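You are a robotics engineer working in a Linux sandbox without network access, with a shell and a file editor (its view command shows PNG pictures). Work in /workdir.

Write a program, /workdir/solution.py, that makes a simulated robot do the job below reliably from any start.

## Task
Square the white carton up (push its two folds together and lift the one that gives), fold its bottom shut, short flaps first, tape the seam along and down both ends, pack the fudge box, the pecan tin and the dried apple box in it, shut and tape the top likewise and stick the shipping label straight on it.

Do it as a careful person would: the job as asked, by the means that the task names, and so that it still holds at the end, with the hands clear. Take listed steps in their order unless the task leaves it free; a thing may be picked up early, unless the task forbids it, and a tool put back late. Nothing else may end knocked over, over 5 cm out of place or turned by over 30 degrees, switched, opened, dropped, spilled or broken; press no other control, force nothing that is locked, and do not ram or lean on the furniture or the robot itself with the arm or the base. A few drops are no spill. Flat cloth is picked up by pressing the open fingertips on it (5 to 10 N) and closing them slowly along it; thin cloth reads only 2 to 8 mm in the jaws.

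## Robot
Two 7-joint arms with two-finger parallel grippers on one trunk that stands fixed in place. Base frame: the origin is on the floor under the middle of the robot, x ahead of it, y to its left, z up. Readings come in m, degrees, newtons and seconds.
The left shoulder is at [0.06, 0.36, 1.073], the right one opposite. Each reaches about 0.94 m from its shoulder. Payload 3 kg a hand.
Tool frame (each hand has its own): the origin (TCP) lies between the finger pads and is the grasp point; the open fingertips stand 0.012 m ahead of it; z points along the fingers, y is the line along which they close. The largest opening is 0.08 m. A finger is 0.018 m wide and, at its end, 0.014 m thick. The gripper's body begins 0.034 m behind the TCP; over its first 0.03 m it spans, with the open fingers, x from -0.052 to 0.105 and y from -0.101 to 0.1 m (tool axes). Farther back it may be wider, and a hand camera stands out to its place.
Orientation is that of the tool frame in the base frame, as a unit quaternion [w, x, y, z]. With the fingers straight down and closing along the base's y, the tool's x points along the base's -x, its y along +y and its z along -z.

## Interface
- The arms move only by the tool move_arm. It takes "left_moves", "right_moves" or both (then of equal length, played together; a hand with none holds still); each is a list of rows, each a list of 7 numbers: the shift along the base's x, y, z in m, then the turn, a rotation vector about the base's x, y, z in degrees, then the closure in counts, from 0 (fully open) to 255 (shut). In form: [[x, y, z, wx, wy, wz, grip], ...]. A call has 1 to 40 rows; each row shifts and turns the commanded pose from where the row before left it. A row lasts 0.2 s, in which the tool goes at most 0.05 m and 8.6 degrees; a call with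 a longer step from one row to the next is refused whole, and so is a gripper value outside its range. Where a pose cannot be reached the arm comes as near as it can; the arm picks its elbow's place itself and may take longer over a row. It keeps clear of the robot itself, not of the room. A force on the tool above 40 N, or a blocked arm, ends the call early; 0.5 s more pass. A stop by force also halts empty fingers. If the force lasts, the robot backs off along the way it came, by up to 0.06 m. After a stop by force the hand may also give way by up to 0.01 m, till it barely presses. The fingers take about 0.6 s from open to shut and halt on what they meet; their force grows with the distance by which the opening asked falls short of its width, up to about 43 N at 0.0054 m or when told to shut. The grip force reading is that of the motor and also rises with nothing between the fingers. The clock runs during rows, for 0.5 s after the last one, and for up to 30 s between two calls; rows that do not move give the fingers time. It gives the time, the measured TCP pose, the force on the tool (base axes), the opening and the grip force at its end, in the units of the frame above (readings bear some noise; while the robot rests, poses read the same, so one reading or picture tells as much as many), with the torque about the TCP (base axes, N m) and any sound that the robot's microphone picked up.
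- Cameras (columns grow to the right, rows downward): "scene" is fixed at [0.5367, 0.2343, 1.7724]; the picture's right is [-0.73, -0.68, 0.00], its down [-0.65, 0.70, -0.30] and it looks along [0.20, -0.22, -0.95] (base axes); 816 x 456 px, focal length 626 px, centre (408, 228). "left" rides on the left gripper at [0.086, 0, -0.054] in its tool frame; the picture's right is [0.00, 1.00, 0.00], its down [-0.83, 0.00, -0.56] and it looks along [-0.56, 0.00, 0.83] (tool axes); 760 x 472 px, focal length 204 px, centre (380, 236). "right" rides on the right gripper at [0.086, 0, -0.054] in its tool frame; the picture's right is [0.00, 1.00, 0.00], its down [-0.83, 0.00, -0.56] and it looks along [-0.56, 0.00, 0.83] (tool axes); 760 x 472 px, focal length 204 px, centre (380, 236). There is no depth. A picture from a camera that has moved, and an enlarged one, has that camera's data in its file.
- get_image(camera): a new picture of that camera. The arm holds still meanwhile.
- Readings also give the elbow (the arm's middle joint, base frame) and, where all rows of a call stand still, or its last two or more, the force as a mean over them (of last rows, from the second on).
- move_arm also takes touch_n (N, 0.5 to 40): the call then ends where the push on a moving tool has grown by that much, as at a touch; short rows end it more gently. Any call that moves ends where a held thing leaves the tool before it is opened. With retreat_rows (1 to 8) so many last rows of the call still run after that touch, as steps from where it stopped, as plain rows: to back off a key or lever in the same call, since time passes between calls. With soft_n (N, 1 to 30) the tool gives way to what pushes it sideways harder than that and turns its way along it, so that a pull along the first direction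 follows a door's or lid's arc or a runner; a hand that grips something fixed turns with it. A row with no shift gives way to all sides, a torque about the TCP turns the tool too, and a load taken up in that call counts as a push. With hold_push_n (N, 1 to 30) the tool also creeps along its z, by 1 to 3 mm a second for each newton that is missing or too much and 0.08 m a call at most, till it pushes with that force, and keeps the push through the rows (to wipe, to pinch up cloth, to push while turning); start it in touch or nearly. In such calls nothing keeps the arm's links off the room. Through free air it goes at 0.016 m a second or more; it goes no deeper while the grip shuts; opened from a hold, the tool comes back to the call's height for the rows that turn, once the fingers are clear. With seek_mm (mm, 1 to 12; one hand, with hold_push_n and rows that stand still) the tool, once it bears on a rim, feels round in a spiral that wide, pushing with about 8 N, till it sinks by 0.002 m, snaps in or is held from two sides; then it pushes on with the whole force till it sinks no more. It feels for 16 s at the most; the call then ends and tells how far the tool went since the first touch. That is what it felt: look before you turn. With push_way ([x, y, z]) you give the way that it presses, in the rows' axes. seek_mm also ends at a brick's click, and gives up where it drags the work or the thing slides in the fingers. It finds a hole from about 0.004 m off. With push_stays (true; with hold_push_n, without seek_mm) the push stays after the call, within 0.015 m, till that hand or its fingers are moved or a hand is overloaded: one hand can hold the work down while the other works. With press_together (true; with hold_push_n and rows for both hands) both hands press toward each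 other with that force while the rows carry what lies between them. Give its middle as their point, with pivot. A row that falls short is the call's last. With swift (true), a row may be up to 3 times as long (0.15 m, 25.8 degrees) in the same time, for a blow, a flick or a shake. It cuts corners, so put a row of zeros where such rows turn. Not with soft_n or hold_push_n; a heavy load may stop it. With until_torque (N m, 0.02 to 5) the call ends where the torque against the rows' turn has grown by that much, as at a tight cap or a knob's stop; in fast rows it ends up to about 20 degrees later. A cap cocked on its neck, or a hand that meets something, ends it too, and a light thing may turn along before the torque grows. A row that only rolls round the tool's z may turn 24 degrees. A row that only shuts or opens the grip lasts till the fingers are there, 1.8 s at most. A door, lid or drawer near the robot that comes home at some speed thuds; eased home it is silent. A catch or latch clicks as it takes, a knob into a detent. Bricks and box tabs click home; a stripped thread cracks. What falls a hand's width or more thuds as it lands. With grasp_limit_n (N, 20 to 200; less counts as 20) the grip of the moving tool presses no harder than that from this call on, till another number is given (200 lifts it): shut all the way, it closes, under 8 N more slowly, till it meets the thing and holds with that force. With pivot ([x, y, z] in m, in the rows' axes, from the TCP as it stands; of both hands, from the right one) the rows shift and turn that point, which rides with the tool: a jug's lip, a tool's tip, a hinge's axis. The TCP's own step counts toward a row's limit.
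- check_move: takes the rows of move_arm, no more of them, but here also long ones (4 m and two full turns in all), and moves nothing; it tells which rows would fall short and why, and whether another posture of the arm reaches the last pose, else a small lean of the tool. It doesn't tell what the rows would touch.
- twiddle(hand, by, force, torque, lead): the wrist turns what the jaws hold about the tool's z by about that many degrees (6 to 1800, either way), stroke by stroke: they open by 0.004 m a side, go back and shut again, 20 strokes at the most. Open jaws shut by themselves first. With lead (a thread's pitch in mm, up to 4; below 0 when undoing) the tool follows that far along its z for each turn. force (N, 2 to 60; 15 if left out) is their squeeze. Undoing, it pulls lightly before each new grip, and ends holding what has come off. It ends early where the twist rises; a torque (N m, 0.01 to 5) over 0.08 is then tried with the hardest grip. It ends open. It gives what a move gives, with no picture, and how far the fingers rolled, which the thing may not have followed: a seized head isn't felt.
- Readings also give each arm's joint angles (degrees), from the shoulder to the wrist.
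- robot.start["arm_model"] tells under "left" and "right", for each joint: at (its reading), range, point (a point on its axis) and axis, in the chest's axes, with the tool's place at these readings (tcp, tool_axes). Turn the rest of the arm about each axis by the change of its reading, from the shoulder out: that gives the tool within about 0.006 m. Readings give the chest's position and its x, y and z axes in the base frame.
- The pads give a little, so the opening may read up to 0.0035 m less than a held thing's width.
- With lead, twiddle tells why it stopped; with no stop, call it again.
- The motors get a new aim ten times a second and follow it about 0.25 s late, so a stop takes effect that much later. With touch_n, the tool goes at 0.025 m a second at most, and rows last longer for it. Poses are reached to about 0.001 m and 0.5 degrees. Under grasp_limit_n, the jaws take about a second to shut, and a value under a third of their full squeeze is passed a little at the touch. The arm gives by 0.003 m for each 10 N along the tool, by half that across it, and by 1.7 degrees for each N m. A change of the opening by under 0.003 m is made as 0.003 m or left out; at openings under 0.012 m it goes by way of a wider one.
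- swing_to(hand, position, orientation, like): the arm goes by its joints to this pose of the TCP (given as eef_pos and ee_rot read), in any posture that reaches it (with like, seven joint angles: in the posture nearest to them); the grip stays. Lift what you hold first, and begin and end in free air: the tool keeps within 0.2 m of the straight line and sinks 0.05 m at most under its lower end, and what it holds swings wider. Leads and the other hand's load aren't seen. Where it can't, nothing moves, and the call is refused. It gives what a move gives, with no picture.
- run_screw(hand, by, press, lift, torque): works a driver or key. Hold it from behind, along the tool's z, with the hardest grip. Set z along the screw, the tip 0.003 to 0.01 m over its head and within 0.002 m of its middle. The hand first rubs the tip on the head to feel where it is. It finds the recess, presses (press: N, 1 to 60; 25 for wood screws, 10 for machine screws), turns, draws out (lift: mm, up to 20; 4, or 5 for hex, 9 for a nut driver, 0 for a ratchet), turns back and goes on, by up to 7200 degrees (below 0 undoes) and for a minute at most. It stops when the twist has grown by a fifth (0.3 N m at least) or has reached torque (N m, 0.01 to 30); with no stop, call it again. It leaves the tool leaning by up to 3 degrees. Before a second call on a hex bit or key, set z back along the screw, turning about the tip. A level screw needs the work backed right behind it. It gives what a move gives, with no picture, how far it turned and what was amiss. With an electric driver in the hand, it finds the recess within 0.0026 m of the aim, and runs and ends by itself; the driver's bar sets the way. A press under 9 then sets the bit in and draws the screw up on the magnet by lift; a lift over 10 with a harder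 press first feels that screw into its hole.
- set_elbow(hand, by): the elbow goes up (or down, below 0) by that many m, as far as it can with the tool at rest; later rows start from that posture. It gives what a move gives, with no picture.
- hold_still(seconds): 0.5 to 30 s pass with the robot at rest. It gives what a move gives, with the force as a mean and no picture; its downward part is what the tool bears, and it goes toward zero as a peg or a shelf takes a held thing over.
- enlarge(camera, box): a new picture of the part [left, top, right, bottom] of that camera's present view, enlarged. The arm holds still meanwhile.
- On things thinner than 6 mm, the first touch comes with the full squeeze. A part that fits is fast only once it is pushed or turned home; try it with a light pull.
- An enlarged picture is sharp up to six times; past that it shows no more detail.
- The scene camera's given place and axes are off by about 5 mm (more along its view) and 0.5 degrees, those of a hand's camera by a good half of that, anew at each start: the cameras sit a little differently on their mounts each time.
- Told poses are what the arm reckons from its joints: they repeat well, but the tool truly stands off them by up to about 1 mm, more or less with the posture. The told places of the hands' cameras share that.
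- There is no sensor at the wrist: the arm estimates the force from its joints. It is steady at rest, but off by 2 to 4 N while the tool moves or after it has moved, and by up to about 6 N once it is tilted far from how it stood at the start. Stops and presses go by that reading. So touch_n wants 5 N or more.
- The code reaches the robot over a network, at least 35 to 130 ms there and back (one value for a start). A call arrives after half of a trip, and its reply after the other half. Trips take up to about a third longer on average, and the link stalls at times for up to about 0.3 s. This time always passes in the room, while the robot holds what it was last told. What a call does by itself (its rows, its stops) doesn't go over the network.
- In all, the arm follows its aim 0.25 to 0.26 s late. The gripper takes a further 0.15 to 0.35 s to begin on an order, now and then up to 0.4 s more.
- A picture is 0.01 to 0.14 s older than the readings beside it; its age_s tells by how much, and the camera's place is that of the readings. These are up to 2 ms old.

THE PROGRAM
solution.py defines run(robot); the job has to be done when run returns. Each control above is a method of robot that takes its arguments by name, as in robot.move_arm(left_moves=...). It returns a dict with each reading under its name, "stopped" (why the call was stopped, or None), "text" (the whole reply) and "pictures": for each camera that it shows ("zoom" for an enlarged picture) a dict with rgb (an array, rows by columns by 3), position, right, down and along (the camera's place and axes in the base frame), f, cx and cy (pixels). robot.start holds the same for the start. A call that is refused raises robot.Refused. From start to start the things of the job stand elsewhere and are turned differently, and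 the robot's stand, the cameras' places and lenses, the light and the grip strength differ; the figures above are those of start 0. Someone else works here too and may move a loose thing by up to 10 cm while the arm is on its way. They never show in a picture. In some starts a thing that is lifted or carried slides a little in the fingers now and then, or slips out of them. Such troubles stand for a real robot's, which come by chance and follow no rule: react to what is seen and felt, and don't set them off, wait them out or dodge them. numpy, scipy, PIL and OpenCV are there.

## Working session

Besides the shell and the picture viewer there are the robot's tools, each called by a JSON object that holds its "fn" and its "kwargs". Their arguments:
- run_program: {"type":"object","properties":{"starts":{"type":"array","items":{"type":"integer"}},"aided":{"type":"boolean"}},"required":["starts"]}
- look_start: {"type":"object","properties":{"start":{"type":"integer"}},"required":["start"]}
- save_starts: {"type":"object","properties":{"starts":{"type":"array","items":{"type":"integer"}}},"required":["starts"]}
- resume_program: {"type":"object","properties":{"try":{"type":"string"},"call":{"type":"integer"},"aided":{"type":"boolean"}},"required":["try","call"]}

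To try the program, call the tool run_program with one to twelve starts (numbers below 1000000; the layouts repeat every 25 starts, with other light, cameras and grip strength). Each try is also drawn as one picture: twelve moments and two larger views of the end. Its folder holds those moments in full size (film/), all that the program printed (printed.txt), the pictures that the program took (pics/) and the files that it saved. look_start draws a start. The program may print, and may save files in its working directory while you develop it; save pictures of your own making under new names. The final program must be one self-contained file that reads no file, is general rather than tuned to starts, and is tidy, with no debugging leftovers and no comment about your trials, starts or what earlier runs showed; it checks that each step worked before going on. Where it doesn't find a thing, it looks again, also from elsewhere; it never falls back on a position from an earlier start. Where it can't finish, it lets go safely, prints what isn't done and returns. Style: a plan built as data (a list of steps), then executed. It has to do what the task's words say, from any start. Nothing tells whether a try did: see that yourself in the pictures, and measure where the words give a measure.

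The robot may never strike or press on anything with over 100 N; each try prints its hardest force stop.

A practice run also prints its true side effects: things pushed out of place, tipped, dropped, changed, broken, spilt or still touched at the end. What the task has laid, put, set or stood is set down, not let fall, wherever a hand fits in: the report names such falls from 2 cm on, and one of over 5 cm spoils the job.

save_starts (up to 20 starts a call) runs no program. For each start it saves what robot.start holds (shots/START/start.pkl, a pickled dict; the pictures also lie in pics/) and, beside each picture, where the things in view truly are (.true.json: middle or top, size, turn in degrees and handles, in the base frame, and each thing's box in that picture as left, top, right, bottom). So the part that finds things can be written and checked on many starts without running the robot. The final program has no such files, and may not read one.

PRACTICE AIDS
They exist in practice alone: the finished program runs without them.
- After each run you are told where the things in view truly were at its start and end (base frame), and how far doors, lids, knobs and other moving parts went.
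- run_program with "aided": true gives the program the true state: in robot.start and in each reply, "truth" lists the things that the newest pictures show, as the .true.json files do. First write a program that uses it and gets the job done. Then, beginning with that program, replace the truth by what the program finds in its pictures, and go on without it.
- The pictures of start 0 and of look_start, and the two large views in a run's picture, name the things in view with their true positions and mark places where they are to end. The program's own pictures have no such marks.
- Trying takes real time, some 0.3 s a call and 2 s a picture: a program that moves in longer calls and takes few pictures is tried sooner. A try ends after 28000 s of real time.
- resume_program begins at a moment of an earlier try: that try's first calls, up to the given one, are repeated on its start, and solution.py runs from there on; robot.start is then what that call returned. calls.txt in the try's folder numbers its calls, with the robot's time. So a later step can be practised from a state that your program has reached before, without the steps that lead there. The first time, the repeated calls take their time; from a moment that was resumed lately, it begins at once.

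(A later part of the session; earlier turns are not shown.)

```bash
cd /workdir && cat src/b_see.py
```

```text
# ---------------------------------------------------------------- the things

WHITE, RED, PURPLE, BLUE, GREEN, YELLOW, ORANGE, SLATE, DARK, HIDDEN = range(10)
TABLE_HUE = (0.6, -0.12)
# A colour's hue is (log red/green, log blue/green).
HUES = [(WHITE, (0.02, -0.05)), (RED, TABLE_HUE), (PURPLE, (0.47, 0.6)), (BLUE, (-0.3, 0.4)), (GREEN, (-0.5, -0.5)),
        (YELLOW, (0.3, -1.1)), (YELLOW, (0.15, -0.75)), (ORANGE, (0.5, -0.75)), (SLATE, (-0.11, 0.15))]


def votes(pro, neutral=()):
    """For each colour, how it speaks for a thing being at a pixel."""
    table = -np.ones(HIDDEN + 1, np.float32)
    table[[HIDDEN, *neutral]] = 0
    table[list(pro)] = 1
    return table


FUDGE, TIN, APPLE, GUN, FEEDER = "fudge box", "pecan tin", "dried apple box", "tape gun", "label feeder"
GOODS = {FUDGE: (0.1, 0.052, 0.036), TIN: (0.056, 0.056, 0.062), APPLE: (0.085, 0.05, 0.04)}
LOOSE = (*GOODS, GUN)
BODY = {name: [block((-0.5, 0.5), (-0.5, 0.5), (0, 1)) * size] for name, size in GOODS.items()}
# The gun's frame has its origin under the roll's hub and x along the handle; the feeder's is that of its label.
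HANDLE = block((-0.183, -0.056), (-0.0366, -0.0146), (0.012, 0.046))
ROLLER = vec(0.112, -0.0596, 0.029)
LABEL = block((-0.057, 0.057), (-0.038, 0.038), [0.075])
FEEDER_BODY = [block((-0.033, 0.085), (-0.06, 0.06), (0, 0.075)), LABEL]
# A stance is a way in which a thing can rest: how it is tipped over, and the turn after which it looks the same.
FLAT = np.eye(3)
BOX_STANCES = [(FLAT, 180), (rot(X, 90), 180), (rot(X, 90) @ rot(Z, 90), 180)]
# layers: (convex solids, colour votes) to match in pictures; body: blocks to keep clear of.
Kind = namedtuple("Kind", "layers body stances")
KINDS = {
    GUN: Kind([([HANDLE, drum(0.006, 0, 0.036, [0.058])], votes([BLUE], [WHITE, SLATE]))],
              [HANDLE, block((-0.06, 0.053), (-0.053, 0.053), (0, 0.058)), block((0.04, 0.124), (-0.073, -0.02), (0, 0.058))],
              [(FLAT, 360)]),
    FUDGE: Kind([(BODY[FUDGE], votes([PURPLE], [WHITE, SLATE, DARK]))], BODY[FUDGE], BOX_STANCES),
    TIN: Kind([([drum(0, 0, 0.028, (0, 0.062))], votes([GREEN, YELLOW], [WHITE, DARK, ORANGE]))],
              BODY[TIN], [(FLAT, 1), (rot(X, 90), 180)]),
    APPLE: Kind([(BODY[APPLE], votes([YELLOW], [WHITE, DARK, ORANGE]))], BODY[APPLE], BOX_STANCES),
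    FEEDER: Kind([(FEEDER_BODY, votes([SLATE, DARK], [WHITE, BLUE])), ([LABEL], 2 * votes([WHITE]))], FEEDER_BODY, [(FLAT, 360)]),
}


class Placed:
    """What has a place on the table as its first three fields."""

    @property
    def place(self):
        return Place(*self[:3])

    def at(self, place, **changes):
        return self._replace(**place._asdict(), **changes)


class Thing(Placed, namedtuple("Thing", "x y yaw lift roll pitch stance name")):
    """A loose thing: its place, how far it is raised and tilted by what it rests on, and the number of its stance."""

    @classmethod
    def flat(cls, name, place):
        return cls(*place, 0, 0, 0, 0, name)

    @property
    def period(self):
        return KINDS[self.name].stances[self.stance][1]

    @property
    def size(self):
        kind = KINDS[self.name]
        return np.ptp(np.vstack(kind.body) @ kind.stances[self.stance][0].T, axis=0)

    @property
    def askew(self):
        return bool(self.roll or self.pitch)

    def resting(self, place):
        return self.at(place, lift=0, roll=0, pitch=0)

    def turned_to(self, yaw):
        """The same thing, told by another of the turns in which it looks alike."""
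        roll, pitch, _ = rot(Z, self.yaw - yaw) @ (self.roll, self.pitch, 0)
        return self._replace(yaw=yaw, roll=roll, pitch=pitch)

    def pose(self, pose):
        """A pose that is given for the thing at rest at the origin, where the thing is now."""
        middle = Z * self.size[2] / 2
        return self.place.pose(pose.moved(-middle).turned(rot(X, self.roll) @ rot(Y, self.pitch)).moved(middle + self.lift * Z))

    def solids(self, parts=None):
        kind = KINDS[self.name]
        tipped, body = kind.stances[self.stance][0], np.vstack(kind.body)
        middle = Z * body[:, 2].max() / 2
        frame = self.pose(Pose(-Z * ((body - middle) @ tipped[2]).min(), tipped, 0))
        return [(part - middle) @ frame.R.T + frame.p for part in parts or kind.body]

    def roof(self):
        """Points all over the thing's top."""
        spans = [np.transpose([part.min(axis=0), part.max(axis=0)]) for part in self.at(BASE).solids()]
        return self.place.point(np.vstack([lattice((xs, ys, (top, top)), 0.012) for xs, ys, (_, top) in spans]))


LENGTH, WIDTH, FLAP, BOARD = 0.22, 0.15, 0.075, 0.0035
END, SIDE = LENGTH / 2 + BOARD, WIDTH / 2 + BOARD
ON_FLAPS, ON_BOTTOM, FLOOR = 0.176, 0.1035, 0.005
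# The outline of a finger as its hand's camera sees it, in tool axes from the pad's face.
FINGER_OUTLINE = np.array([(-PAD, 0, -0.0056), (-PAD, 0.009, -0.0056), (PAD, 0.009, -0.0056), (PAD, 0.009, 0.0089), (PAD, 0, 0.0089),
                           (PAD, FINGER, 0.0089), (PAD, FINGER, -0.0056), (PAD, 0.0265, -0.0236)])
PANEL = block((-1, 1), (0, 1), (0, 1))
EDGES = np.array([((u, v, 0.7), X) for v in (0, 1) for u in sweep(-0.875, 0.875, 0.125)]
                 + [((u, v, 0.7), Y) for u in (-1, 1) for v in sweep(0.125, 0.875, 0.125)])
# An edge that two panels share counts once.
OWN_EDGES = np.array([[(index % 4 < 2 or abs(u) < 1) and (index < 4 or v > 0) for u, v, _ in EDGES[:, 0]] for index in range(8)])
# Changes to try in fitting: shifts, a turn, turns that leave one end wall where it is, the shear, and each flap.
CARTON_STEPS = np.insert(np.diag((0.005, 0.005, 1.5, 3, 5, 5, 5, 5)), [3], [(side * 0.006, 0, 3, -3, 0, 0, 0, 0) for side in HANDS], 0)
DOUBT = vec(0, 0, 1.5, 1.5, 0.45, 0.45, 0.45, 0.45)
CARD_VOTES = votes([WHITE, ORANGE], [DARK, SLATE, PURPLE, GREEN, YELLOW, BLUE])


class Carton(Placed, namedtuple("Carton", "x y yaw shear near far left right rim lying")):
    """The carton: its place, the angle of its corners, how far each flap at its mouth is folded in,
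    the height of their hinges when it stands, and whether it lies with its mouth toward -x."""

    @property
    def spread(self):
        """Whether it stands with its flaps bent out, ready for packing."""
        return not self.lying and max(self.left, self.right) < -20

    def holds(self, thing):
        return self.rim == ON_BOTTOM and (abs(self.place.local((thing.x, thing.y, 0))) < (SIDE, END, 1)).all()

    def panels(self):
        """For the four walls and then their flaps: the middle of the foot, and the half width, height and thickness."""
        across = vec(sin(self.shear), -cos(self.shear), 0) * WIDTH / 2
        along, outward = Y * LENGTH / 2, vec(cos(self.shear), sin(self.shear), 0)
        walls, flaps = [], []
        for middle, half, normal, angle, drop in (
                (-across, along, -X, self.near, 0), (across, along, X, self.far, 0),
                (along, across, outward, self.left, 0.004), (-along, across, -outward, self.right, 0.004)):
            up, face = Z * cos(angle) - normal * sin(angle), normal * cos(angle) + Z * sin(angle)
            walls.append((middle, half, self.rim * Z, BOARD * normal))
            flaps.append((middle + (self.rim - drop) * Z, 0.98 * half, FLAP * up, BOARD * face))
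        panels = np.array(walls + flaps)
        if self.lying:
            panels = panels @ rot(Y, 90)
            panels[:, 0] += (self.rim + FLAP) / 2, 0, across[0] + BOARD
        return self.place.point(panels[:, 0]), panels[:, 1:] @ rot(Z, self.yaw).T

    def solids(self, hollow=False):
        feet, sizes = self.panels()
        corners = feet[:, None] + PANEL @ sizes
        return list(corners) if hollow else [np.vstack(corners[:4]), *corners[4:]]

    def edges(self, eye):
        """Points on the panels' edges that show from the eye, and each edge's direction there."""
        feet, sizes = self.panels()
        points, ways = (feet[:, None] + EDGES[:, 0] @ sizes)[OWN_EDGES], (EDGES[:, 1] @ sizes)[OWN_EDGES]
        start, end = ((p - feet[:, None]) @ np.linalg.inv(sizes) - (0, 0.5, 0.5) for p in (eye, points))
        part = start[..., 2:] / (start - end + 1e-9)[..., 2:]
        crossed = (abs(start + part * (end - start)) < (1, 0.5, 1)) & (0 < part) & (part < 0.99)
        shown = ~crossed.all(axis=2).any(axis=0)
        return points[shown], ways[shown]


# ---------------------------------------------------------------- seeing

class View:
    """A picture, sorted into colours."""

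    def __init__(self, picture, hidden):
        rgb = cv2.GaussianBlur(picture["rgb"].astype(np.float32), (0, 0), 0.7) + 4
        self.rgb = cv2.resize(rgb, None, fx=2, fy=2)
        self.eye = np.array(picture["position"]) - TABLE_TOP
        self.axes = np.array([picture["right"], picture["down"], picture["along"]], float)
        self.focal, self.centre = 2 * picture["f"], 2 * vec(picture["cx"], picture["cy"]) - 0.5
        self.hidden = self.cover(hidden, 10)
        self.hidden[int(self.centre[1] + 0.74 * self.focal):] = True
        shade = cv2.GaussianBlur(np.log(self.rgb[..., 1]), (0, 0), 1.2)
        self.slopes = np.dstack([*np.gradient(shade), ~self.hidden])
        self.colours = None

    def hues(self):
        return np.log(self.rgb[..., ::2] / self.rgb[..., 1:2])

    def table_light(self):
        """The colour cast and the brightness that the red table top shows."""
        seen = ~self.hidden[::4, ::4]
        hues, bright = self.hues()[::4, ::4][seen], self.rgb[::4, ::4, 0][seen]
        reddish = abs(hues[:, 1] - TABLE_HUE[1]) < 0.35
        table = reddish & (hues[:, 0] > np.percentile(hues[reddish, 0], 95) - 0.2)
        return np.median(hues[table], axis=0) - TABLE_HUE, np.median(bright[table])

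    def sort_colours(self, cast, brightness):
        ticks = (np.arange(128) - 63.5) / 32
        gaps = [np.add.outer((ticks - red) ** 2, (ticks - blue) ** 2) for _, (red, blue) in HUES]
        nearest = np.array([colour for colour, _ in HUES], np.uint8)[np.argmin(gaps, axis=0)]
        index = np.clip((self.hues() - np.float32(cast)) * 32 + 64, 0, 127).astype(np.uint8)
        self.colours = nearest[index[..., 0], index[..., 1]]
        self.colours[(self.colours == WHITE) & (self.rgb[..., 1] < 0.55 * brightness)] = DARK
        self.colours[(self.colours == SLATE) & (self.rgb[..., 1] > 0.9 * brightness)] = WHITE
        self.colours[self.hidden] = HIDDEN

    def project(self, points):
        seen = (points - self.eye) @ self.axes.T
        return self.centre + self.focal * seen[..., :2] / np.maximum(seen[..., 2:], 0.02)

    def draw(self, mask, solids, corner=(0, 0)):
        for points in solids:
            outline = cv2.convexHull(np.rint((self.project(points) - corner) * 16).astype(np.int32))
            cv2.fillConvexPoly(mask, outline, 1, shift=4)
        return mask

    def cover(self, solids, margin=0):
        """The pixels that the solids cover."""
        ahead = [points for points in solids if ((points - self.eye) @ self.axes[2]).max() > 0.02]
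        mask = self.draw(np.zeros(self.rgb.shape[:2], np.uint8), ahead)
        return cv2.dilate(mask, np.ones((2 * margin + 1,) * 2)) > 0

    def sample(self, image, points, outside=0):
        """The image's values where a grid of points shows."""
        return cv2.remap(image, self.project(points).astype(np.float32), None, cv2.INTER_NEAREST,
                         borderMode=cv2.BORDER_CONSTANT, borderValue=outside)

    def contrast(self, points, ways, robot=False):
        """How well the picture bears out edges that run these ways through the points."""
        run = self.project(points + 0.01 * ways) - self.project(points)
        down, right, seen = self.sample(self.slopes, points[None])[0].T
        slope = abs(right * run[:, 1] - down * run[:, 0]) / (np.linalg.norm(run, axis=1) + 1e-9)
        return (slope / (slope + (0.1 if robot else 0.012)) - 0.45) @ np.maximum(seen, robot)

    def mount_error(self, pose):
        """How far a hand's camera sits off its stated place, in tool axes, going by where the open fingers show."""
        corners = FINGER_OUTLINE + pose.w / 2 * Y
        marks = np.array([(start + part * way, way) * vec(1, side, 1) for start, way in zip(corners, np.diff(corners, axis=0))
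                          for part in sweep(0.15, 0.85, 0.14) for side in (1, -1)]) @ pose.R.T

        def score(error):
            return self.contrast(marks[:, 0] + pose.p - pose.R @ error, marks[:, 1], robot=True) - 2e4 * error @ error

        return climb(score, max(block(*[sweep(-0.009, 0.009, 0.0015)] * 3), key=score), 0.001 * np.eye(3), 4)[0]

    def ground(self):
        """Where each pixel's ray meets the table's plane."""
        columns, rows = np.meshgrid(*(np.arange(n, dtype=np.float32) for n in self.rgb.shape[1::-1]))
        rays = np.dstack([columns - self.centre[0], rows - self.centre[1], np.full_like(rows, self.focal)]) @ self.axes
        return self.eye + rays * (self.eye[2] / np.maximum(-rays[..., 2:], 1))


class Evidence:
    """The votes of the pixels of one picture around some solids."""

    def __init__(self, view, ballot, solids, margin):
        points = np.vstack(solids)
        self.view, self.pixel = view, max((points.mean(0) - view.eye) @ view.axes[2], 0.05) / view.focal
        pixels, size = view.project(points), np.array(ballot.shape[::-1])
        self.corner = np.clip(pixels.min(0) - margin / self.pixel, 0, size - 2).astype(int)
        end = np.clip(pixels.max(0) + margin / self.pixel, self.corner + 2, size).astype(int)
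        self.ballot = ballot[self.corner[1]:end[1], self.corner[0]:end[0]]
        self.soft = cv2.GaussianBlur(self.ballot, (0, 0), 2)

    def mask(self, solids):
        return self.view.draw(np.zeros(self.soft.shape, np.uint8), solids, self.corner)

    def score(self, solids):
        """The area that speaks for the solids less that against them, in square centimetres."""
        mask = self.mask(solids)
        return cv2.mean(self.soft, mask)[0] * cv2.countNonZero(mask) * (100 * self.pixel) ** 2

    def tally(self, solids):
        """Pixel counts: for and against inside the outline, all inside, and for and against just outside."""
        mask = self.mask(solids)
        rim, band = (cv2.dilate(mask, np.ones((2 * int(width / self.pixel) + 1,) * 2)) for width in (0.003, 0.012))
        inside, outside = self.ballot[mask > 0], self.ballot[band > rim]
        return vec((inside > 0).sum(), (inside < 0).sum(), inside.size, (outside > 0).sum(), (outside < 0).sum())


# Shares of the pixels: for a thing and against it inside its outline, and for it just outside.
Match = namedtuple("Match", "pro contra spill")


def match(evidence, solids):
    pro, contra, inside, spill, clean = sum(item.tally(solids) for item in evidence)
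    return Match(pro / (inside + 1), contra / (inside + 1), spill / (spill + clean + 1))


def climb(score, start, steps, levels):
    """Pattern search for the values with the highest score, by steps that halve from level to level."""
    best, steps = np.array(start, float), np.vstack([steps, -steps])
    top = score(best)
    for level in range(levels):
        for _ in range(10):
            before = best
            for change in steps / 2 ** level:
                if change.any() and (value := score(best + change)) > top:
                    best, top = best + change, value
            if best is before:
                break
            if (value := score(2 * best - before)) > top:
                best, top = 2 * best - before, value
    return best, top


def fit_thing(guess, layers, fallen):
    """The score and the state of the thing near the guess that best fits the evidence for its layers."""
    def score(values):
        thing = Thing(*values, *guess[6:])
        area = sum(item.score(parts) for solids, items in layers for parts in [thing.solids(solids)] for item in items)
        sunk = max(0, -min(part[:, 2].min() for part in thing.solids())) if fallen else 0
        return area - abs(area) * (0.03 * bool(guess.stance) + abs(values[3:]) @ (0.5, 0.001, 0.001) + 5 * sunk)

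    steps = np.diag((0.02, 0.02, 14 * (guess.period > 1), 0.02, 14, 14))
    start = max((climb(score, guess._replace(yaw=yaw)[:6], steps[:3], 2) for yaw in range(0, guess.period, 30)), key=lambda end: end[1])[0]
    if fallen:
        rays = [item.view.eye - (*start[:2], 0) for item in layers[0][1]]
        steps = np.vstack([steps] + [0.02 * vec(x / z, y / z, 0, 1, 0, 0) for x, y, z in rays])
    values, top = climb(score, start, steps if fallen else steps[:3] / 4, 5)
    return top, Thing(*values, *guess[6:])._replace(yaw=wrap(values[2], guess.period))


CELL = 0.005
GRID = np.dstack(np.meshgrid(np.arange(0.2, 1.35, CELL), np.arange(-0.95, 1.15, CELL), 0.0, indexing="ij"))


def cells(chart, points):
    """The values of a chart of the table under the points."""
    index = np.clip(np.rint((points[..., :2] - GRID[0, 0, :2]) / CELL), 0, np.array(chart.shape) - 1).astype(int)
    return chart[index[..., 0], index[..., 1]]


def footprint(points):
    corners = np.rint((points[:, 1::-1] - GRID[0, 0, 1::-1]) / CELL * 16).astype(np.int32)
    return cv2.fillConvexPoly(np.zeros(GRID.shape[:2], np.uint8), cv2.convexHull(corners), 1, shift=4) > 0


def depth(region):
    """How far each cell lies inside the region."""
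    return cv2.distanceTransform(region.astype(np.uint8), cv2.DIST_L2, 5) * CELL


def patches(region, width, area):
    """The parts of a region that are at least so wide and so large."""
    opened = cv2.morphologyEx(region.astype(np.uint8), cv2.MORPH_OPEN, np.ones((round(width / CELL),) * 2))
    _, labels, stats, _ = cv2.connectedComponentsWithStats(opened)
    return (labels > 0) & (stats[labels, cv2.CC_STAT_AREA] * CELL ** 2 > area)


class Scene:
    """What is known of the table and the things on it."""

    def __init__(self, rig):
        self.rig, self.light, self.mount_errors = rig, {}, {hand: [] for hand in HANDS}
        self.things, self.carton = {}, None
        self.table = self.clutter = np.zeros(GRID.shape[:2], bool)

    def look(self, *hands):
        views = []
        for hand in hands:
            view, pose, errors = View(self.rig.picture(hand), self.rig.solids(hand)), self.rig.pose(hand), self.mount_errors[hand]
            if hand not in self.light:
                self.light[hand] = view.table_light()
            if len(errors) < 5 and pose.w > 0.075:
                errors.append(view.mount_error(pose))
            view.eye += pose.R @ np.median(errors, axis=0)
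            view.sort_colours(*self.light[hand])
            views.append(view)
        return views

    def bodies(self, but=()):
        parts = [part for name, thing in self.things.items() if name not in but for part in thing.solids()]
        return parts + (self.carton.solids(self.carton.spread) if self.carton and "carton" not in but else [])

    def heights(self, but=(), margin=0.01):
        """A chart of how high things stand on the table."""
        chart = np.minimum(1.6 * depth(self.clutter) + 0.02 * self.clutter, 0.3 * ("clutter" not in but)).astype(np.float32)
        for points in self.bodies(but):
            chart = np.maximum(chart, footprint(points) * np.float32(points[:, 2].max()))
        return cv2.dilate(chart, cv2.getStructuringElement(cv2.MORPH_ELLIPSE, (2 * round(margin / CELL) + 1,) * 2))

    def heights_of(self, name):
        return self.heights(but=[other for other in (*KINDS, "carton", "clutter") if other != name])

    def chart_table(self, views):
        red = np.any([view.sample(view.colours, GRID, HIDDEN) == RED for view in views], axis=0)
        top = patches(red, 0.025, 0.01) | self.table
        if not top.any():
            raise Trouble("the table is not in sight")
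        self.table = footprint(GRID[top])

    def chart_clutter(self, views):
        """Chart whatever stands on the table besides the things of the job."""
        bare, taken = np.zeros((2, *GRID.shape[:2]), bool)
        for view in views:
            colours = view.sample(np.where(view.cover(self.bodies(), 8), np.uint8(HIDDEN), view.colours), GRID, HIDDEN)
            bare |= colours == RED
            taken |= (colours != RED) & (colours != HIDDEN)
        self.clutter = patches(taken & ~bare & (depth(self.table) > 0.025), 0.015, 0.0005)

    def peaks(self, views, ballots, height, size, near):
        """The likeliest spots on the table for a thing of that size."""
        charts = [view.sample(np.maximum(ballot, 0), GRID + height * Z) for view, ballot in zip(views, ballots)]
        chart = cv2.blur((np.max(charts, axis=0) + np.mean(charts, axis=0)) * (self.table & ~self.clutter), (round(size / CELL),) * 2)
        if near:
            chart[np.linalg.norm(GRID[..., :2] - near[:2], axis=2) > 0.15] = 0
        spots, floor = [], 0.2 * chart.max()
        while len(spots) < 4 and chart.max() > floor:
            spots.append(GRID[np.unravel_index(chart.argmax(), chart.shape)][:2])
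            chart[np.linalg.norm(GRID[..., :2] - spots[-1], axis=2) < 1.3 * size] = 0
        return spots

    def ballots(self, views, table, name):
        """Each picture's votes on a thing, without those that the other things account for."""
        ballots, carton = [], self.carton
        for view in views:
            ballot, covered = table[view.colours], view.cover(self.bodies([name]), 2)
            telling = np.isin(view.colours, (PURPLE, GREEN, BLUE))
            if name in GOODS:
                yellow = view.cover(self.bodies([name, FUDGE, FEEDER, "carton"]), 2)
                if carton and not carton.spread:
                    yellow |= view.cover(carton.solids(), 2)
                telling |= ~yellow
            ballots.append(ballot * (~covered | (view.colours == RED) | (telling & (ballot > 0))))
        return ballots

    def seek(self, name, views, lost=False):
        """Find a thing in the pictures and note how it lies; tell whether it was found.

        One that is lost may lie anywhere, in any stance and on anything."""
        kind, last = KINDS[name], None if lost else self.things.get(name)
        ballots = [self.ballots(views, table, name) for _, table in kind.layers]
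        outline, lift, found = np.vstack(kind.layers[0][0]), last.lift if last else 0, []
        fallen = lost or bool(last and last.askew)
        for spot in self.peaks(views, ballots[0], lift + 0.8 * outline[:, 2].max(), np.ptp(outline[:, 1]), last):
            around = [Place(*spot, yaw).point(outline + lift * Z) for yaw in range(0, 360, 45)]
            layers = [(solids, [Evidence(view, ballot, around, 0.04) for view, ballot in zip(views, layer)])
                      for (solids, _), layer in zip(kind.layers, ballots)]
            stances = range(len(kind.stances)) if fallen else [last.stance if last else 0]
            thing = max(fit_thing(Thing(*spot, 0, lift, 0, 0, stance, name), layers, fallen) for stance in stances)[1]
            if fallen and not cells(self.heights([name], 0), thing.roof()).any():
                floor = FLOOR * self.carton.holds(thing)
                thing = max(fit_thing(Thing(*thing[:3], floor, 0, 0, stance, name), layers, False) for stance in stances)[1]
            fits = [match(items, thing.solids(solids)) for solids, items in layers]
            if min(fit.pro for fit in fits) > 0.15:
                found.append((fits[-1].pro - 2 * fits[-1].contra - 1.5 * fits[-1].spill, thing))
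        quality, thing = max(found, default=(0, None))
        if quality > 0.05:
            self.things[name] = thing
        return quality > 0.05

    def fit_carton(self, views, guesses, flat=False):
        """The carton near one of the guesses that best fits the pictures, and how well it does."""
        plain = (depth(self.table) > 0.01) & (depth(~self.clutter) > 0.015)
        around = [part for guess in guesses for part in guess.solids()]
        evidence = [Evidence(view, np.where(cells(plain, view.ground()), ballot, np.minimum(ballot, 0)), around, 0.14)
                    for view, ballot in zip(views, self.ballots(views, CARD_VOTES, "carton"))]
        results = []
        for guess in guesses:
            def outline(values, guess=guess):
                solids = Carton(*values, *guess[8:]).solids()
                return sum(item.score(solids) for item in evidence) - np.sqrt(1 + abs(values - guess[:8])) @ DOUBT

            def score(values, guess=guess, outline=outline):
                carton = Carton(*values, *guess[8:])
                return outline(values) + 0.4 * sum(view.contrast(*carton.edges(view.eye)) for view in views)

            values, top = climb(outline, guess[:8], 8 * CARTON_STEPS[:3], 7 if flat else 4)
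            if not flat:
                values = max((climb(score, start, CARTON_STEPS[:6], 2)[0] for start in (values, guess[:8])), key=score)
                for flap in np.eye(8, dtype=bool)[4:]:
                    values = max([values] + [np.where(flap, angle, values) for angle in range(-70, 106, 5)], key=score)
                values, top = climb(score, values, CARTON_STEPS, 4)
            results.append((top, Carton(*values, *guess[8:])))
        carton = max(results)[1]
        return carton, match(evidence, carton.solids())

    def seek_flat_carton(self, views):
        """Find the flat carton, and by the slits between its flaps which way round it lies."""
        found = []
        for spot in self.peaks(views, self.ballots(views, votes([WHITE]), "carton"), 0, 0.22, None):
            guesses = [Carton(*spot, yaw, 2, 0, 0, 0, 0, ON_FLAPS, True) for yaw in (-40, 0, 40)]
            carton, fit = self.fit_carton(views, guesses, flat=True)
            if fit.pro > 0.4 and fit.contra < 0.08 and fit.spill < 0.25:
                found.append((fit.spill + fit.contra, carton))
        if not found:
            return False
        carton = min(found)[1]
        carton = carton._replace(yaw=wrap(carton.yaw, 180))
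        slit = {}
        for side in HANDS:
            ys = side * (LENGTH - WIDTH) / 2 + np.arange(-0.015, 0.015, 0.001)
            lines = carton.place.point([[(end * x, y, 0.01) for y in ys] for end in (1, -1) for x in sweep(0.06, 0.115, 0.005)])
            rows = np.vstack([view.sample(view.rgb[..., 1] * ~view.hidden, lines) for view in views])
            rows = rows[rows.min(axis=1) > 0]
            slit[side] = np.median(1 - rows.min(axis=1) / np.median(rows, axis=1)) if len(rows) else 0.15
        self.carton = carton._replace(yaw=carton.yaw - 180 * (slit[RIGHT] > slit[LEFT]))
        return True
```

```bash
cd /workdir && cat src/c_poses.py src/d_hand.py
```

```text
# ---------------------------------------------------------------- hand poses, in the frames of the things

SURVEY = {LEFT: Pose(vec(0.66, 0.52, 0.42), lean(LEFT, 34), OPEN), RIGHT: Pose(vec(0.66, -0.2, 0.42), lean(RIGHT, 34), OPEN)}
HOME = {LEFT: Pose(vec(0.05, 0.25, 0.3), lean(LEFT, 65), OPEN), RIGHT: Pose(vec(-0.07, -0.25, 0.3), lean(RIGHT, 65), OPEN)}
PEERING = {side: Pose(vec(0, side * 0.18, 0.3), lean(side, 40), OPEN) for side in HANDS}
SQUARE = 72
FOLD = (LENGTH + WIDTH) / 2
# While the carton rises: its shear, the squeeze, and the lean and height of the left hand.
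RISE = np.array([(2, 0.009, 20, 0.0055), (7, 0.009, 20, 0.0055), (10, 0.008, 20, 0.0055), (16, 0.005, 20, 0.0055),
                 (25, 0.004, 25, 0.007), (40, 0.003, 35, 0.0125), (55, 0.002, 45, 0.022), (70, 0.002, 55, 0.03),
                 (80, 0.001, 62, 0.035), (90, 0.0005, 62, 0.035)])
DRAGGING = tip_at(vec(0, 0.13, 0.002), lean(LEFT, 0), 0, 0.07)
GUN_GRASP = Pose(vec(-0.095, -0.0256, 0.035), reaching(30), 0.06)
CARRYING = Place(0.76, 0.5, -60).pose(GUN_GRASP.jaws(0).moved(0.28 * Z))
PACKING_TILT = 12
# Where along the carton each of the goods had best lie, and where the hand fits in, upright or dipped sideways.
PACKING_ORDER = {FUDGE: -0.05, TIN: 0.04, APPLE: -0.05}
SLOTS = [(y, 0) for y in sweep(-0.05, 0.05, 0.01)] + [(side * y, side * 20) for side in HANDS for y in (0.037, 0.046, 0.055)]


def both(path):
    return {side: path(side) for side in HANDS}


def grasps(thing, neat):
    """Poses for taking a thing that rests at the origin, best first."""
    if thing.name == GUN:
        return [GUN_GRASP] if neat else [GUN_GRASP._replace(R=rot(X, roll) @ rot(Z, turn) @ reaching(tilt)).moved(offset * X)
                                         for roll in (0, 12, -12) for offset in (0.015, -0.02)
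                                         for turn, tilt in ((180, -8), (180, 20), (0, 30), (0, 5))]
    length, width, height = thing.size
    slants = [(PACKING_TILT, 0, 0)] if neat else [
        (tilt, roll, offset) for roll in (0, 12, -12, 22, -22, 30, -30) for tilt in (PACKING_TILT, 0, 25, 38, -12, 50)
        for offset in sorted({0, min(0, width - length) / 2, max(0, length - width) / 2}, key=abs)]
    turns = sorted(range(0, 360, max(15, thing.period)), key=lambda turn: abs(wrap(thing.yaw + turn + 20)))
    return [Pose(vec(offset, 0, height - (0 if neat else 0.005)), rot(X, roll) @ reaching(tilt), min(width + 0.022, OPEN)).turned(rot(Z, turn))
            for tilt, roll, offset in slants for turn in turns]


def hovering(pose):
    return pose.moved(0.11 * Z).jaws(OPEN)


def packing(y, z, dip):
    return Pose(vec(-0.014, y, z), rot(X, dip) @ reaching(PACKING_TILT), 0)


def squaring(shear, slide, gap=0):
    """Both hands at the folds of a rising carton, in the frame it had when flat."""
    squeeze, tilt, height = (np.interp(shear, RISE[:, 0], column) for column in RISE.T[1:])
    slid = slide * max(0, 1 - cos(shear) / cos(40))
    inset = (height * cos(shear) / sin(shear) if shear > 30 else 0) - BOARD * sin(shear)
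    foot = FOLD - slid - inset - squeeze + gap
    head = FOLD - LENGTH - slid - WIDTH * cos(shear) - BOARD * sin(shear) + squeeze - gap
    return {LEFT: tip_at(vec(0, foot, height), lean(LEFT, tilt), PAD, 0.03),
            RIGHT: tip_at(vec(0, head, 0.0035 + 0.146 * sin(shear)), lean(RIGHT, 20), PAD, 0.03)}


def locking(angle, gap=0):
    """The shut left fingers as they fold in the near short flap of the squared, lying carton."""
    along, normal = vec(-cos(angle), -sin(angle), 0), vec(-sin(angle), cos(angle), 0)
    R = rot(Z, max(15, (angle - 30) * 0.62)) @ lean(LEFT, 72)
    corners = block((-PAD, PAD), (-FINGER, FINGER), [0]) @ R.T
    point = vec(-0.0455, LENGTH / 2, 0.095) + 0.06 * along + normal * (BOARD + gap - (corners @ normal).min())
    return tip_at(point, R, 0, 0)


def lifting(rim, angle, opening, lift=0):
    """The left hand on the upper flap of a lying carton that is turned up by the angle."""
    half = (rim + FLAP) / 2
    pinch = Pose(vec(SIDE - BOARD / 2, 0.06, half - 0.011), lean(LEFT, 40), opening).turned(rot(Y, angle - 90))
    return pinch.moved(Z * (SIDE * cos(angle) + half * sin(angle) + lift))


def clasping(side, angle, squeeze, lift=0):
    """A hand on an end wall of the carton that is turned from its flaps onto its side by the angle."""
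    point = rot(Y, angle) @ vec(-0.05, side * (END - squeeze), 0.06) + Z * (SIDE * sin(angle) + 0.09 * cos(angle) + lift)
    roll = rot(Y, angle - 75)
    return tip_at(point + PAD * roll @ Z, roll @ lean(side, 81), PAD, 0.02)


def pushing_in(side, rim, angle, gap=0):
    """Fingertips on the outside of a short flap."""
    along, normal = vec(0, -side * sin(angle), cos(angle)), vec(0, side * cos(angle), sin(angle))
    R = lean(side, 70)
    gap += BOARD + max(0, -2 * PAD * R[:, 0] @ normal)
    point = vec(0, side * LENGTH / 2, rim - 0.003) + along * np.interp(angle, (-65, 0), (0.056, 0.036)) + gap * normal
    return tip_at(point, R, -PAD, 0.05)


def pushing_out(side, rim, angle, gap=0):
    """Fingertips on the inside of a short flap that is folded out by the angle."""
    along, normal = vec(0, side * sin(angle), cos(angle)), vec(0, -side * cos(angle), sin(angle))
    point = vec(0, side * LENGTH / 2, rim - 0.005) + 0.058 * along + normal * (gap + 0.006 * cos(min(90, 3 * angle)))
    return tip_at(point, lean(side, 20), -PAD, 0.04)


def bridging(rim, y, z):
    """The open left hand, with a finger over each short flap."""
    return tip_at(vec(0.005, y, rim + z), rot(Z, 180) @ reaching(18), -PAD, OPEN)


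def pinching(side, carton, angle, opening, tilt, out=0):
    """The left hand on the end of the far long flap, or the right one on that of the near one."""
    hinge = vec(side * WIDTH / 2, side * (0.096 + out - WIDTH / 2 * cos(carton.shear)), carton.rim + 0.0005)
    return Pose(vec(side * BOARD / 2, 0, 0.058), lean(side, tilt), opening).turned(rot(Y, -side * angle)).moved(hinge)


def holding(rim, z, opening, out=0):
    """The right hand over the end of the seam, with a finger on each long flap."""
    return tip_at(vec(0, -0.085 - out, rim + z), lean(RIGHT, 55), -PAD, opening)


def nudging(rim, half, offset, side, angle, gap=0, lift=0):
    """Shut fingers against a wall near its corner, for turning the carton on the spot."""
    R = lean(LEFT, 25) if side == LEFT else rot(Z, -30) @ lean(RIGHT, 35)
    normal = side * rot(Z, angle) @ X
    along = np.cross(Z, normal)
    tips = block((-PAD, PAD), (-FINGER, FINGER), (-0.008, TIP)) @ R.T
    point = normal * (half + gap - (tips @ normal).min()) + along * (offset - tips.mean(0) @ along)
    return Pose(point + Z * (rim + lift - 0.022 - tips[:, 2].min()), R, 0)


def rolling(y, z, slant):
    """The hand that has the gun's roller at (0, y, z) and its handle slanted to the left from upright."""
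    axes = np.column_stack([vec(0, -sin(slant), -cos(slant)), vec(0, -cos(slant), sin(slant)), -X])
    return GUN_GRASP.jaws(0).moved(-ROLLER).turned(axes).moved(vec(0, y, z))


def nipping(x, z, pitch, opening):
    """Jaws above one another that point along x and down by the pitch."""
    return Pose(vec(x, 0, z), reaching(90 - pitch) @ rot(Z, 90), opening)


def peeling(x, z, opening):
    """The jaws at the free edge of the label on its feeder, shifted by x and z."""
    return nipping(LABEL[0, 0] + x, LABEL[0, 2] + 0.007 + z, 38, opening)


HAND_POINTS = np.vstack([lattice(sides, 0.02) for sides in HAND_BODY])


def hand_points(pose):
    return np.vstack([HAND_POINTS] + [block(*sides) for sides in finger_blocks(pose.w)]) @ pose.R.T + pose.p


def ceiling(points):
    """A chart of how high a thing may stand without meeting the points."""
    chart = np.ones(GRID.shape[:2], np.float32)
    np.minimum.at(chart.reshape(-1), cells(np.arange(chart.size).reshape(chart.shape), points), points[:, 2])
    return cv2.erode(chart, np.ones((5, 5)))


def pokes(points, limit):
    """Whether any of the points stands higher than the chart allows."""
    return (cells(limit, points) < points[..., 2] + 0.003).any(axis=-1)


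LID = lattice(((-SIDE, SIDE), (-END, END), (ON_BOTTOM, ON_BOTTOM)), 0.015)
# How low the carton and the hands come around the place where it is worked on.
WORK_ROOM = np.vstack([[rot(Z, turn) @ (0.133, 0, 0) for turn in range(0, 360, 6)]] + [lattice((xs, ys, (z, z)), 0.015) for xs, ys, z in [
    ((-0.1, 0.1), (-0.12, 0.12), 0.0),
    ((-0.12, 0.12), (-0.12, 0.12), 0.06),
    ((-0.08, 0.08), (-0.19, 0.19), 0.05),
    ((-0.08, 0.08), (-0.21, 0.21), 0.015),
    ((-0.12, -0.06), (-0.26, 0.26), 0.045),
    ((-0.24, -0.14), (-0.22, -0.12), 0.03),
    ((0.14, 0.22), (0.12, 0.22), 0.05),
]])


# ---------------------------------------------------------------- getting about, looking, and moving loose things

Hold = namedtuple("Hold", "name hand grasp")
NOWHERE = np.empty((0, 3))


class Handling:
    """What the steps of the job have in common."""

    def __init__(self, robot):
        self.rig = Rig(robot)
        self.scene = Scene(self.rig)
        self.station = self.gun_home = self.held = None
        self.lost, self.outcomes, self.views = set(), [], {}

    def travel(self, place, goals, height=0.28, then=None, direct=False):
        """Take the hands to their goals over the top of everything."""
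        paths = {hand: over(place.inverse.pose(self.rig.aim[hand]), goal, height) for hand, goal in goals.items()}
        self.rig.fly(place, paths, then, direct)

    def go_home(self, *hands):
        """Take the hands to where they overlook the carton, elbows out."""
        rig = self.rig
        goals = {hand: self.station.pose(HOME[hand]) for hand in hands}
        goals = {hand: goal for hand, goal in goals.items() if np.linalg.norm(goal.p - rig.aim[hand].p) > 0.002}
        postures = {hand: rig.arms[hand].solve(goal, ELBOW_OUT, 60, keep_elbow=True)[0] for hand, goal in goals.items()}
        for hand, goal in goals.items():
            if rig.route(hand, over(rig.aim[hand], goal, 0.2))[1] > 5 * EASY:
                self.rise(hand)
                rig.swing(hand, goal, postures[hand])
        if goals:
            self.travel(BASE, goals, 0.2)
        for hand in goals:
            rig.settle(hand, postures[hand])

    def rise(self, hand):
        with suppress(Trouble):
            self.rig.shift(hand, max(0, 0.3 - self.rig.aim[hand].p[2]) * Z)

    def lookouts(self):
        """Sets of pictures of the table, each from another place."""
        posts = [(self.station, PEERING, 0)] if self.station else []
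        for place, poses, shift in posts + [(BASE, SURVEY, shift) for shift in (0, (0.05, -0.08, 0), (-0.05, 0.1, 0.05))]:
            self.travel(place, {hand: pose.moved(shift) for hand, pose in poses.items()})
            yield self.scene.look(*HANDS)

    def observe(self, *guesses, hands=HANDS):
        """Look at the carton with free hands and tell how it is, starting from guesses."""
        scene = self.scene
        self.go_home(*hands)
        views = scene.look(*hands)
        scene.carton = scene.fit_carton(views, guesses or [scene.carton, *self.outcomes])[0]
        self.views, self.outcomes = dict(zip(hands, views)), []
        return scene.carton

    # -------- after a mishap

    def let_go(self):
        """Set down what is held and take both hands off the work."""
        rig = self.rig
        for _ in range(3):
            if self.held:
                with suppress(Trouble):
                    rig.grip([self.held.hand], 0)
                    self.set_down(self.scene.things[self.held.name].place)
        if self.held:
            self.lose()
        for hand in HANDS:
            with suppress(Trouble):
                rig.grip([hand], min(OPEN, rig.opening(hand) + 0.02))
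                if rig.aim[hand].p[2] < 0.27:
                    rig.move(BASE, {hand: [rig.aim[hand].backed(0.045)]}, 0.015)
            self.rise(hand)

    def lose(self):
        self.lost.add(self.held.name)
        self.held = None

    def recover(self):
        """See how the carton is now, and find what has been lost."""
        if self.station:
            self.observe()
        for name in list(self.lost):
            if not any(self.scene.seek(name, views, lost=True) for views in self.lookouts()):
                raise Trouble(f"the {name} is not to be found")
            self.lost.remove(name)
            self.observe()

    def sight(self, name, *hands):
        """Look at a thing where it is thought to be and tell how it lies."""
        if not self.scene.seek(name, self.scene.look(*hands)):
            self.lost.add(name)
            raise Trouble(f"the {name} is not where it should be")
        return self.scene.things[name]

    # -------- choosing grasps and places

    def feasible(self, hand, pose, chart):
        """Whether the hand can take a pose near the table, whose heights the chart gives."""
        points = hand_points(pose)
        return (points[:, 2] > cells(chart, points) + 0.003).all() and self.rig.arms[hand].reaches(pose)

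    def holds(self, thing, neat):
        """The feasible ways to take a thing, best first. A neat one serves for packing it or taping with it."""
        chart, hands = self.scene.heights(but=[thing.name], margin=0.005), [RIGHT, LEFT]
        if neat and thing.name == GUN:
            hands = [LEFT] if self.station.local(thing.pose(GUN_GRASP).p)[1] > 0.1 else []
        elif neat:
            chart[footprint(self.station.point(block((-0.135, 0.135), (-0.2, 0.2), [0])))] = ON_FLAPS
            hands = [hand for hand in hands if self.rig.arms[hand].slack(self.station.pose(packing(0.03 * hand, 0.2, 0))) > 0.008]
        return (Hold(thing.name, hand, grasp) for grasp in grasps(thing, neat) for hand in hands
                if self.feasible(hand, thing.pose(grasp), chart))

    def onward(self, hold, neat, spot):
        """The poses that follow the hover over a thing, which is to be used or set down at the spot."""
        pose = self.scene.things[hold.name].pose(hold.grasp)
        goal = CARRYING if neat and hold.name == GUN else spot.pose(hold.grasp) if spot else None
        return [pose, *over(pose, goal, 0.1)] if goal else [pose]

    def choose_hold(self, name, neat=False, spot=None):
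        """The best way to take a thing that the arm can go through with, if there is one."""
        rig, chart = self.rig, self.scene.heights(but=[name], margin=0)
        for hold in islice(self.holds(self.scene.things[name], neat), 30):
            then = self.onward(hold, neat, spot)
            if ((not spot or self.feasible(hold.hand, then[-1], chart))
                    and rig.route(hold.hand, over(rig.aim[hold.hand], hovering(then[0])), then)[1] < EASY):
                return hold
        return None

    def free_spot(self, hold, room):
        """The nearest place out of the way where a thing can be set down and taken again neatly."""
        (name, hand, grasp), scene, rig = hold, self.scene, self.rig
        thing, room = scene.things[name], [self.station.point(WORK_ROOM), room]
        if name != GUN:
            room.append(hand_points(scene.things[GUN].pose(GUN_GRASP)))
        limit, inland = cv2.erode(ceiling(np.vstack(room)), np.ones((5, 5))), depth(scene.table) > 0.02
        chart, crowded = (scene.heights(but=[name], margin=margin) for margin in (0.01, 0.01 if name == GUN else 0.04))
        spots = [Place(x, y, thing.yaw + turn) for x, y, _ in GRID[::4, ::4][(inland & (crowded == 0) & (limit > 0))[::4, ::4]]
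                 for turn in (range(-180, 180, 20) if name == GUN else range(-90, 91, 30))]
        roof = thing.resting(BASE).roof()
        for spot in sorted(spots, key=lambda spot: spot.distance(thing) + 0.001 * abs(spot.yaw - thing.yaw)):
            top, pose = spot.point(roof), spot.pose(grasp)
            if (cells(inland, top).mean() > 0.93 and not cells(crowded, top).any() and not pokes(top, limit)
                    and self.feasible(hand, pose, chart) and rig.route(hand, [hovering(pose)], [pose], direct=True)[1] < EASY
                    and any(self.handy(later, spot) for later in self.holds(thing.resting(spot), neat=True))):
                return spot
        raise Trouble(f"there is no room for the {name}")

    def handy(self, hold, spot):
        """Whether the hold is well within reach when the thing lies at the spot, and turned to suit the wrist."""
        arm, pose = self.rig.arms[hold.hand], spot.pose(hold.grasp)
        twist = wrap(bearing(pose.R[:, 0]) - bearing(pose.p - arm.shoulder))
        return arm.slack(pose) > 0.02 and (-85 < twist < -40 if hold.name == GUN else abs(twist - 30 * hold.hand) < 45)

    # -------- taking and setting down

    def approach(self, name, neat=False, spot=None):
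        """Hover over a thing that is seen to lie still, and tell how to take it."""
        for _ in range(4):
            thing, hold = self.scene.things[name], self.choose_hold(name, neat, spot)
            if not hold:
                raise Trouble(f"the {name} can't be reached")
            then, other = self.onward(hold, neat, spot), -hold.hand
            if hold.hand * self.station.local(then[0].p)[1] < 0.1:
                self.travel(BASE, {other: SURVEY[other].moved((-0.15, 0.2 * other, 0))})
            self.travel(BASE, {hold.hand: hovering(then[0])}, then={hold.hand: then})
            seen = self.sight(name, *HANDS if thing.askew else [hold.hand])
            turn = wrap(seen.yaw - thing.yaw, thing.period)
            if seen.place.distance(thing) < 0.02 and abs(turn) < 15 and seen.stance == thing.stance:
                self.scene.things[name] = seen.turned_to(thing.yaw + turn)
                return hold
        raise Trouble(f"the {name} does not stay in its place")

    def check_held(self):
        name, hand, _ = self.held
        if abs(self.rig.opening(hand) - (np.ptp(HANDLE[:, 1]) if name == GUN else self.scene.things[name].size[1])) > 0.018:
            self.lose()
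            raise Trouble(f"the {name} is not in the hand")

    def take(self, hold):
        (name, hand, grasp), rig = hold, self.rig
        thing = self.scene.things[name]
        if name == GUN:
            self.gun_home = self.gun_home or thing.place
        rig.move(thing, {hand: [grasp.moved(lift * Z) for lift in (0.05, 0.02, 0.008, 0)]}, 0.02)
        self.held = hold
        rig.grip([hand], 0, grasp_limit_n=200 if name == GUN else 20)
        self.check_held()
        rig.shift(hand, 0.02 * Z, 0.01)

    def carry(self, goal):
        """Take what is held to a pose of the hand, just over the things on the way."""
        (name, hand, grasp), rig = self.held, self.rig
        load = (self.scene.things[name].resting(BASE).roof() * (1, 1, 0) - grasp.p) @ grasp.R
        chart, height = self.scene.heights(but=[name], margin=0.02), 0
        for pose in [rig.aim[hand], *between(rig.aim[hand], goal)]:
            points = np.vstack([load, HAND_POINTS]) @ pose.R.T + pose.p
            height = max(height, pose.p[2] + (cells(chart, points) - points[:, 2]).max() + 0.03)
        self.travel(BASE, {hand: goal.jaws(0)}, height, direct=name == GUN)
        self.check_held()

    def set_down(self, spot):
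        self.check_held()
        (name, hand, grasp), rig = self.held, self.rig
        if name == GUN and (rig.aim[hand].R @ grasp.R.T)[2, 2] < 0.7:
            self.travel(BASE, {hand: CARRYING}, self.scene.carton.rim + 0.24, direct=True)
        self.carry(spot.pose(grasp.moved(0.02 * Z)))
        rig.move(spot, {hand: [grasp.jaws(0).moved(0.0015 * Z)]}, 0.005)
        rig.grip([hand], grasp.w)
        self.held, self.scene.things[name] = None, self.scene.things[name].resting(spot)
        rig.move(spot, {hand: [grasp.moved(0.03 * Z), grasp.moved(0.11 * Z)]}, 0.03)

    def transfer(self, name, room=NOWHERE, spot=None):
        """Move a thing to the spot, or else to a handy place outside the room."""
        hold = self.approach(name, spot=spot)
        spot = spot or self.free_spot(hold, room)
        self.take(hold)
        self.set_down(spot)
        self.go_home(hold.hand)
        self.go_home(*HANDS)

    def make_handy(self, name, room=NOWHERE):
        """See to it that a thing lies outside the room and can be taken neatly; neighbours that bar the way go first."""
        scene, thing = self.scene, self.scene.things[name]
        if not pokes(thing.roof(), ceiling(room)) and self.choose_hold(name, neat=True):
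            return
        around = np.vstack([room, thing.place.point(lattice(((-0.12, 0.12), (-0.12, 0.12), (0, 0)), 0.015))])
        for other in sorted((scene.things[other] for other in LOOSE if other != name), key=thing.place.distance):
            if (thing.place.distance(other) < 0.2 and not scene.carton.holds(other)
                    and not self.choose_hold(name) and self.choose_hold(other.name)):
                self.transfer(other.name, around)
        self.transfer(name, room)
```

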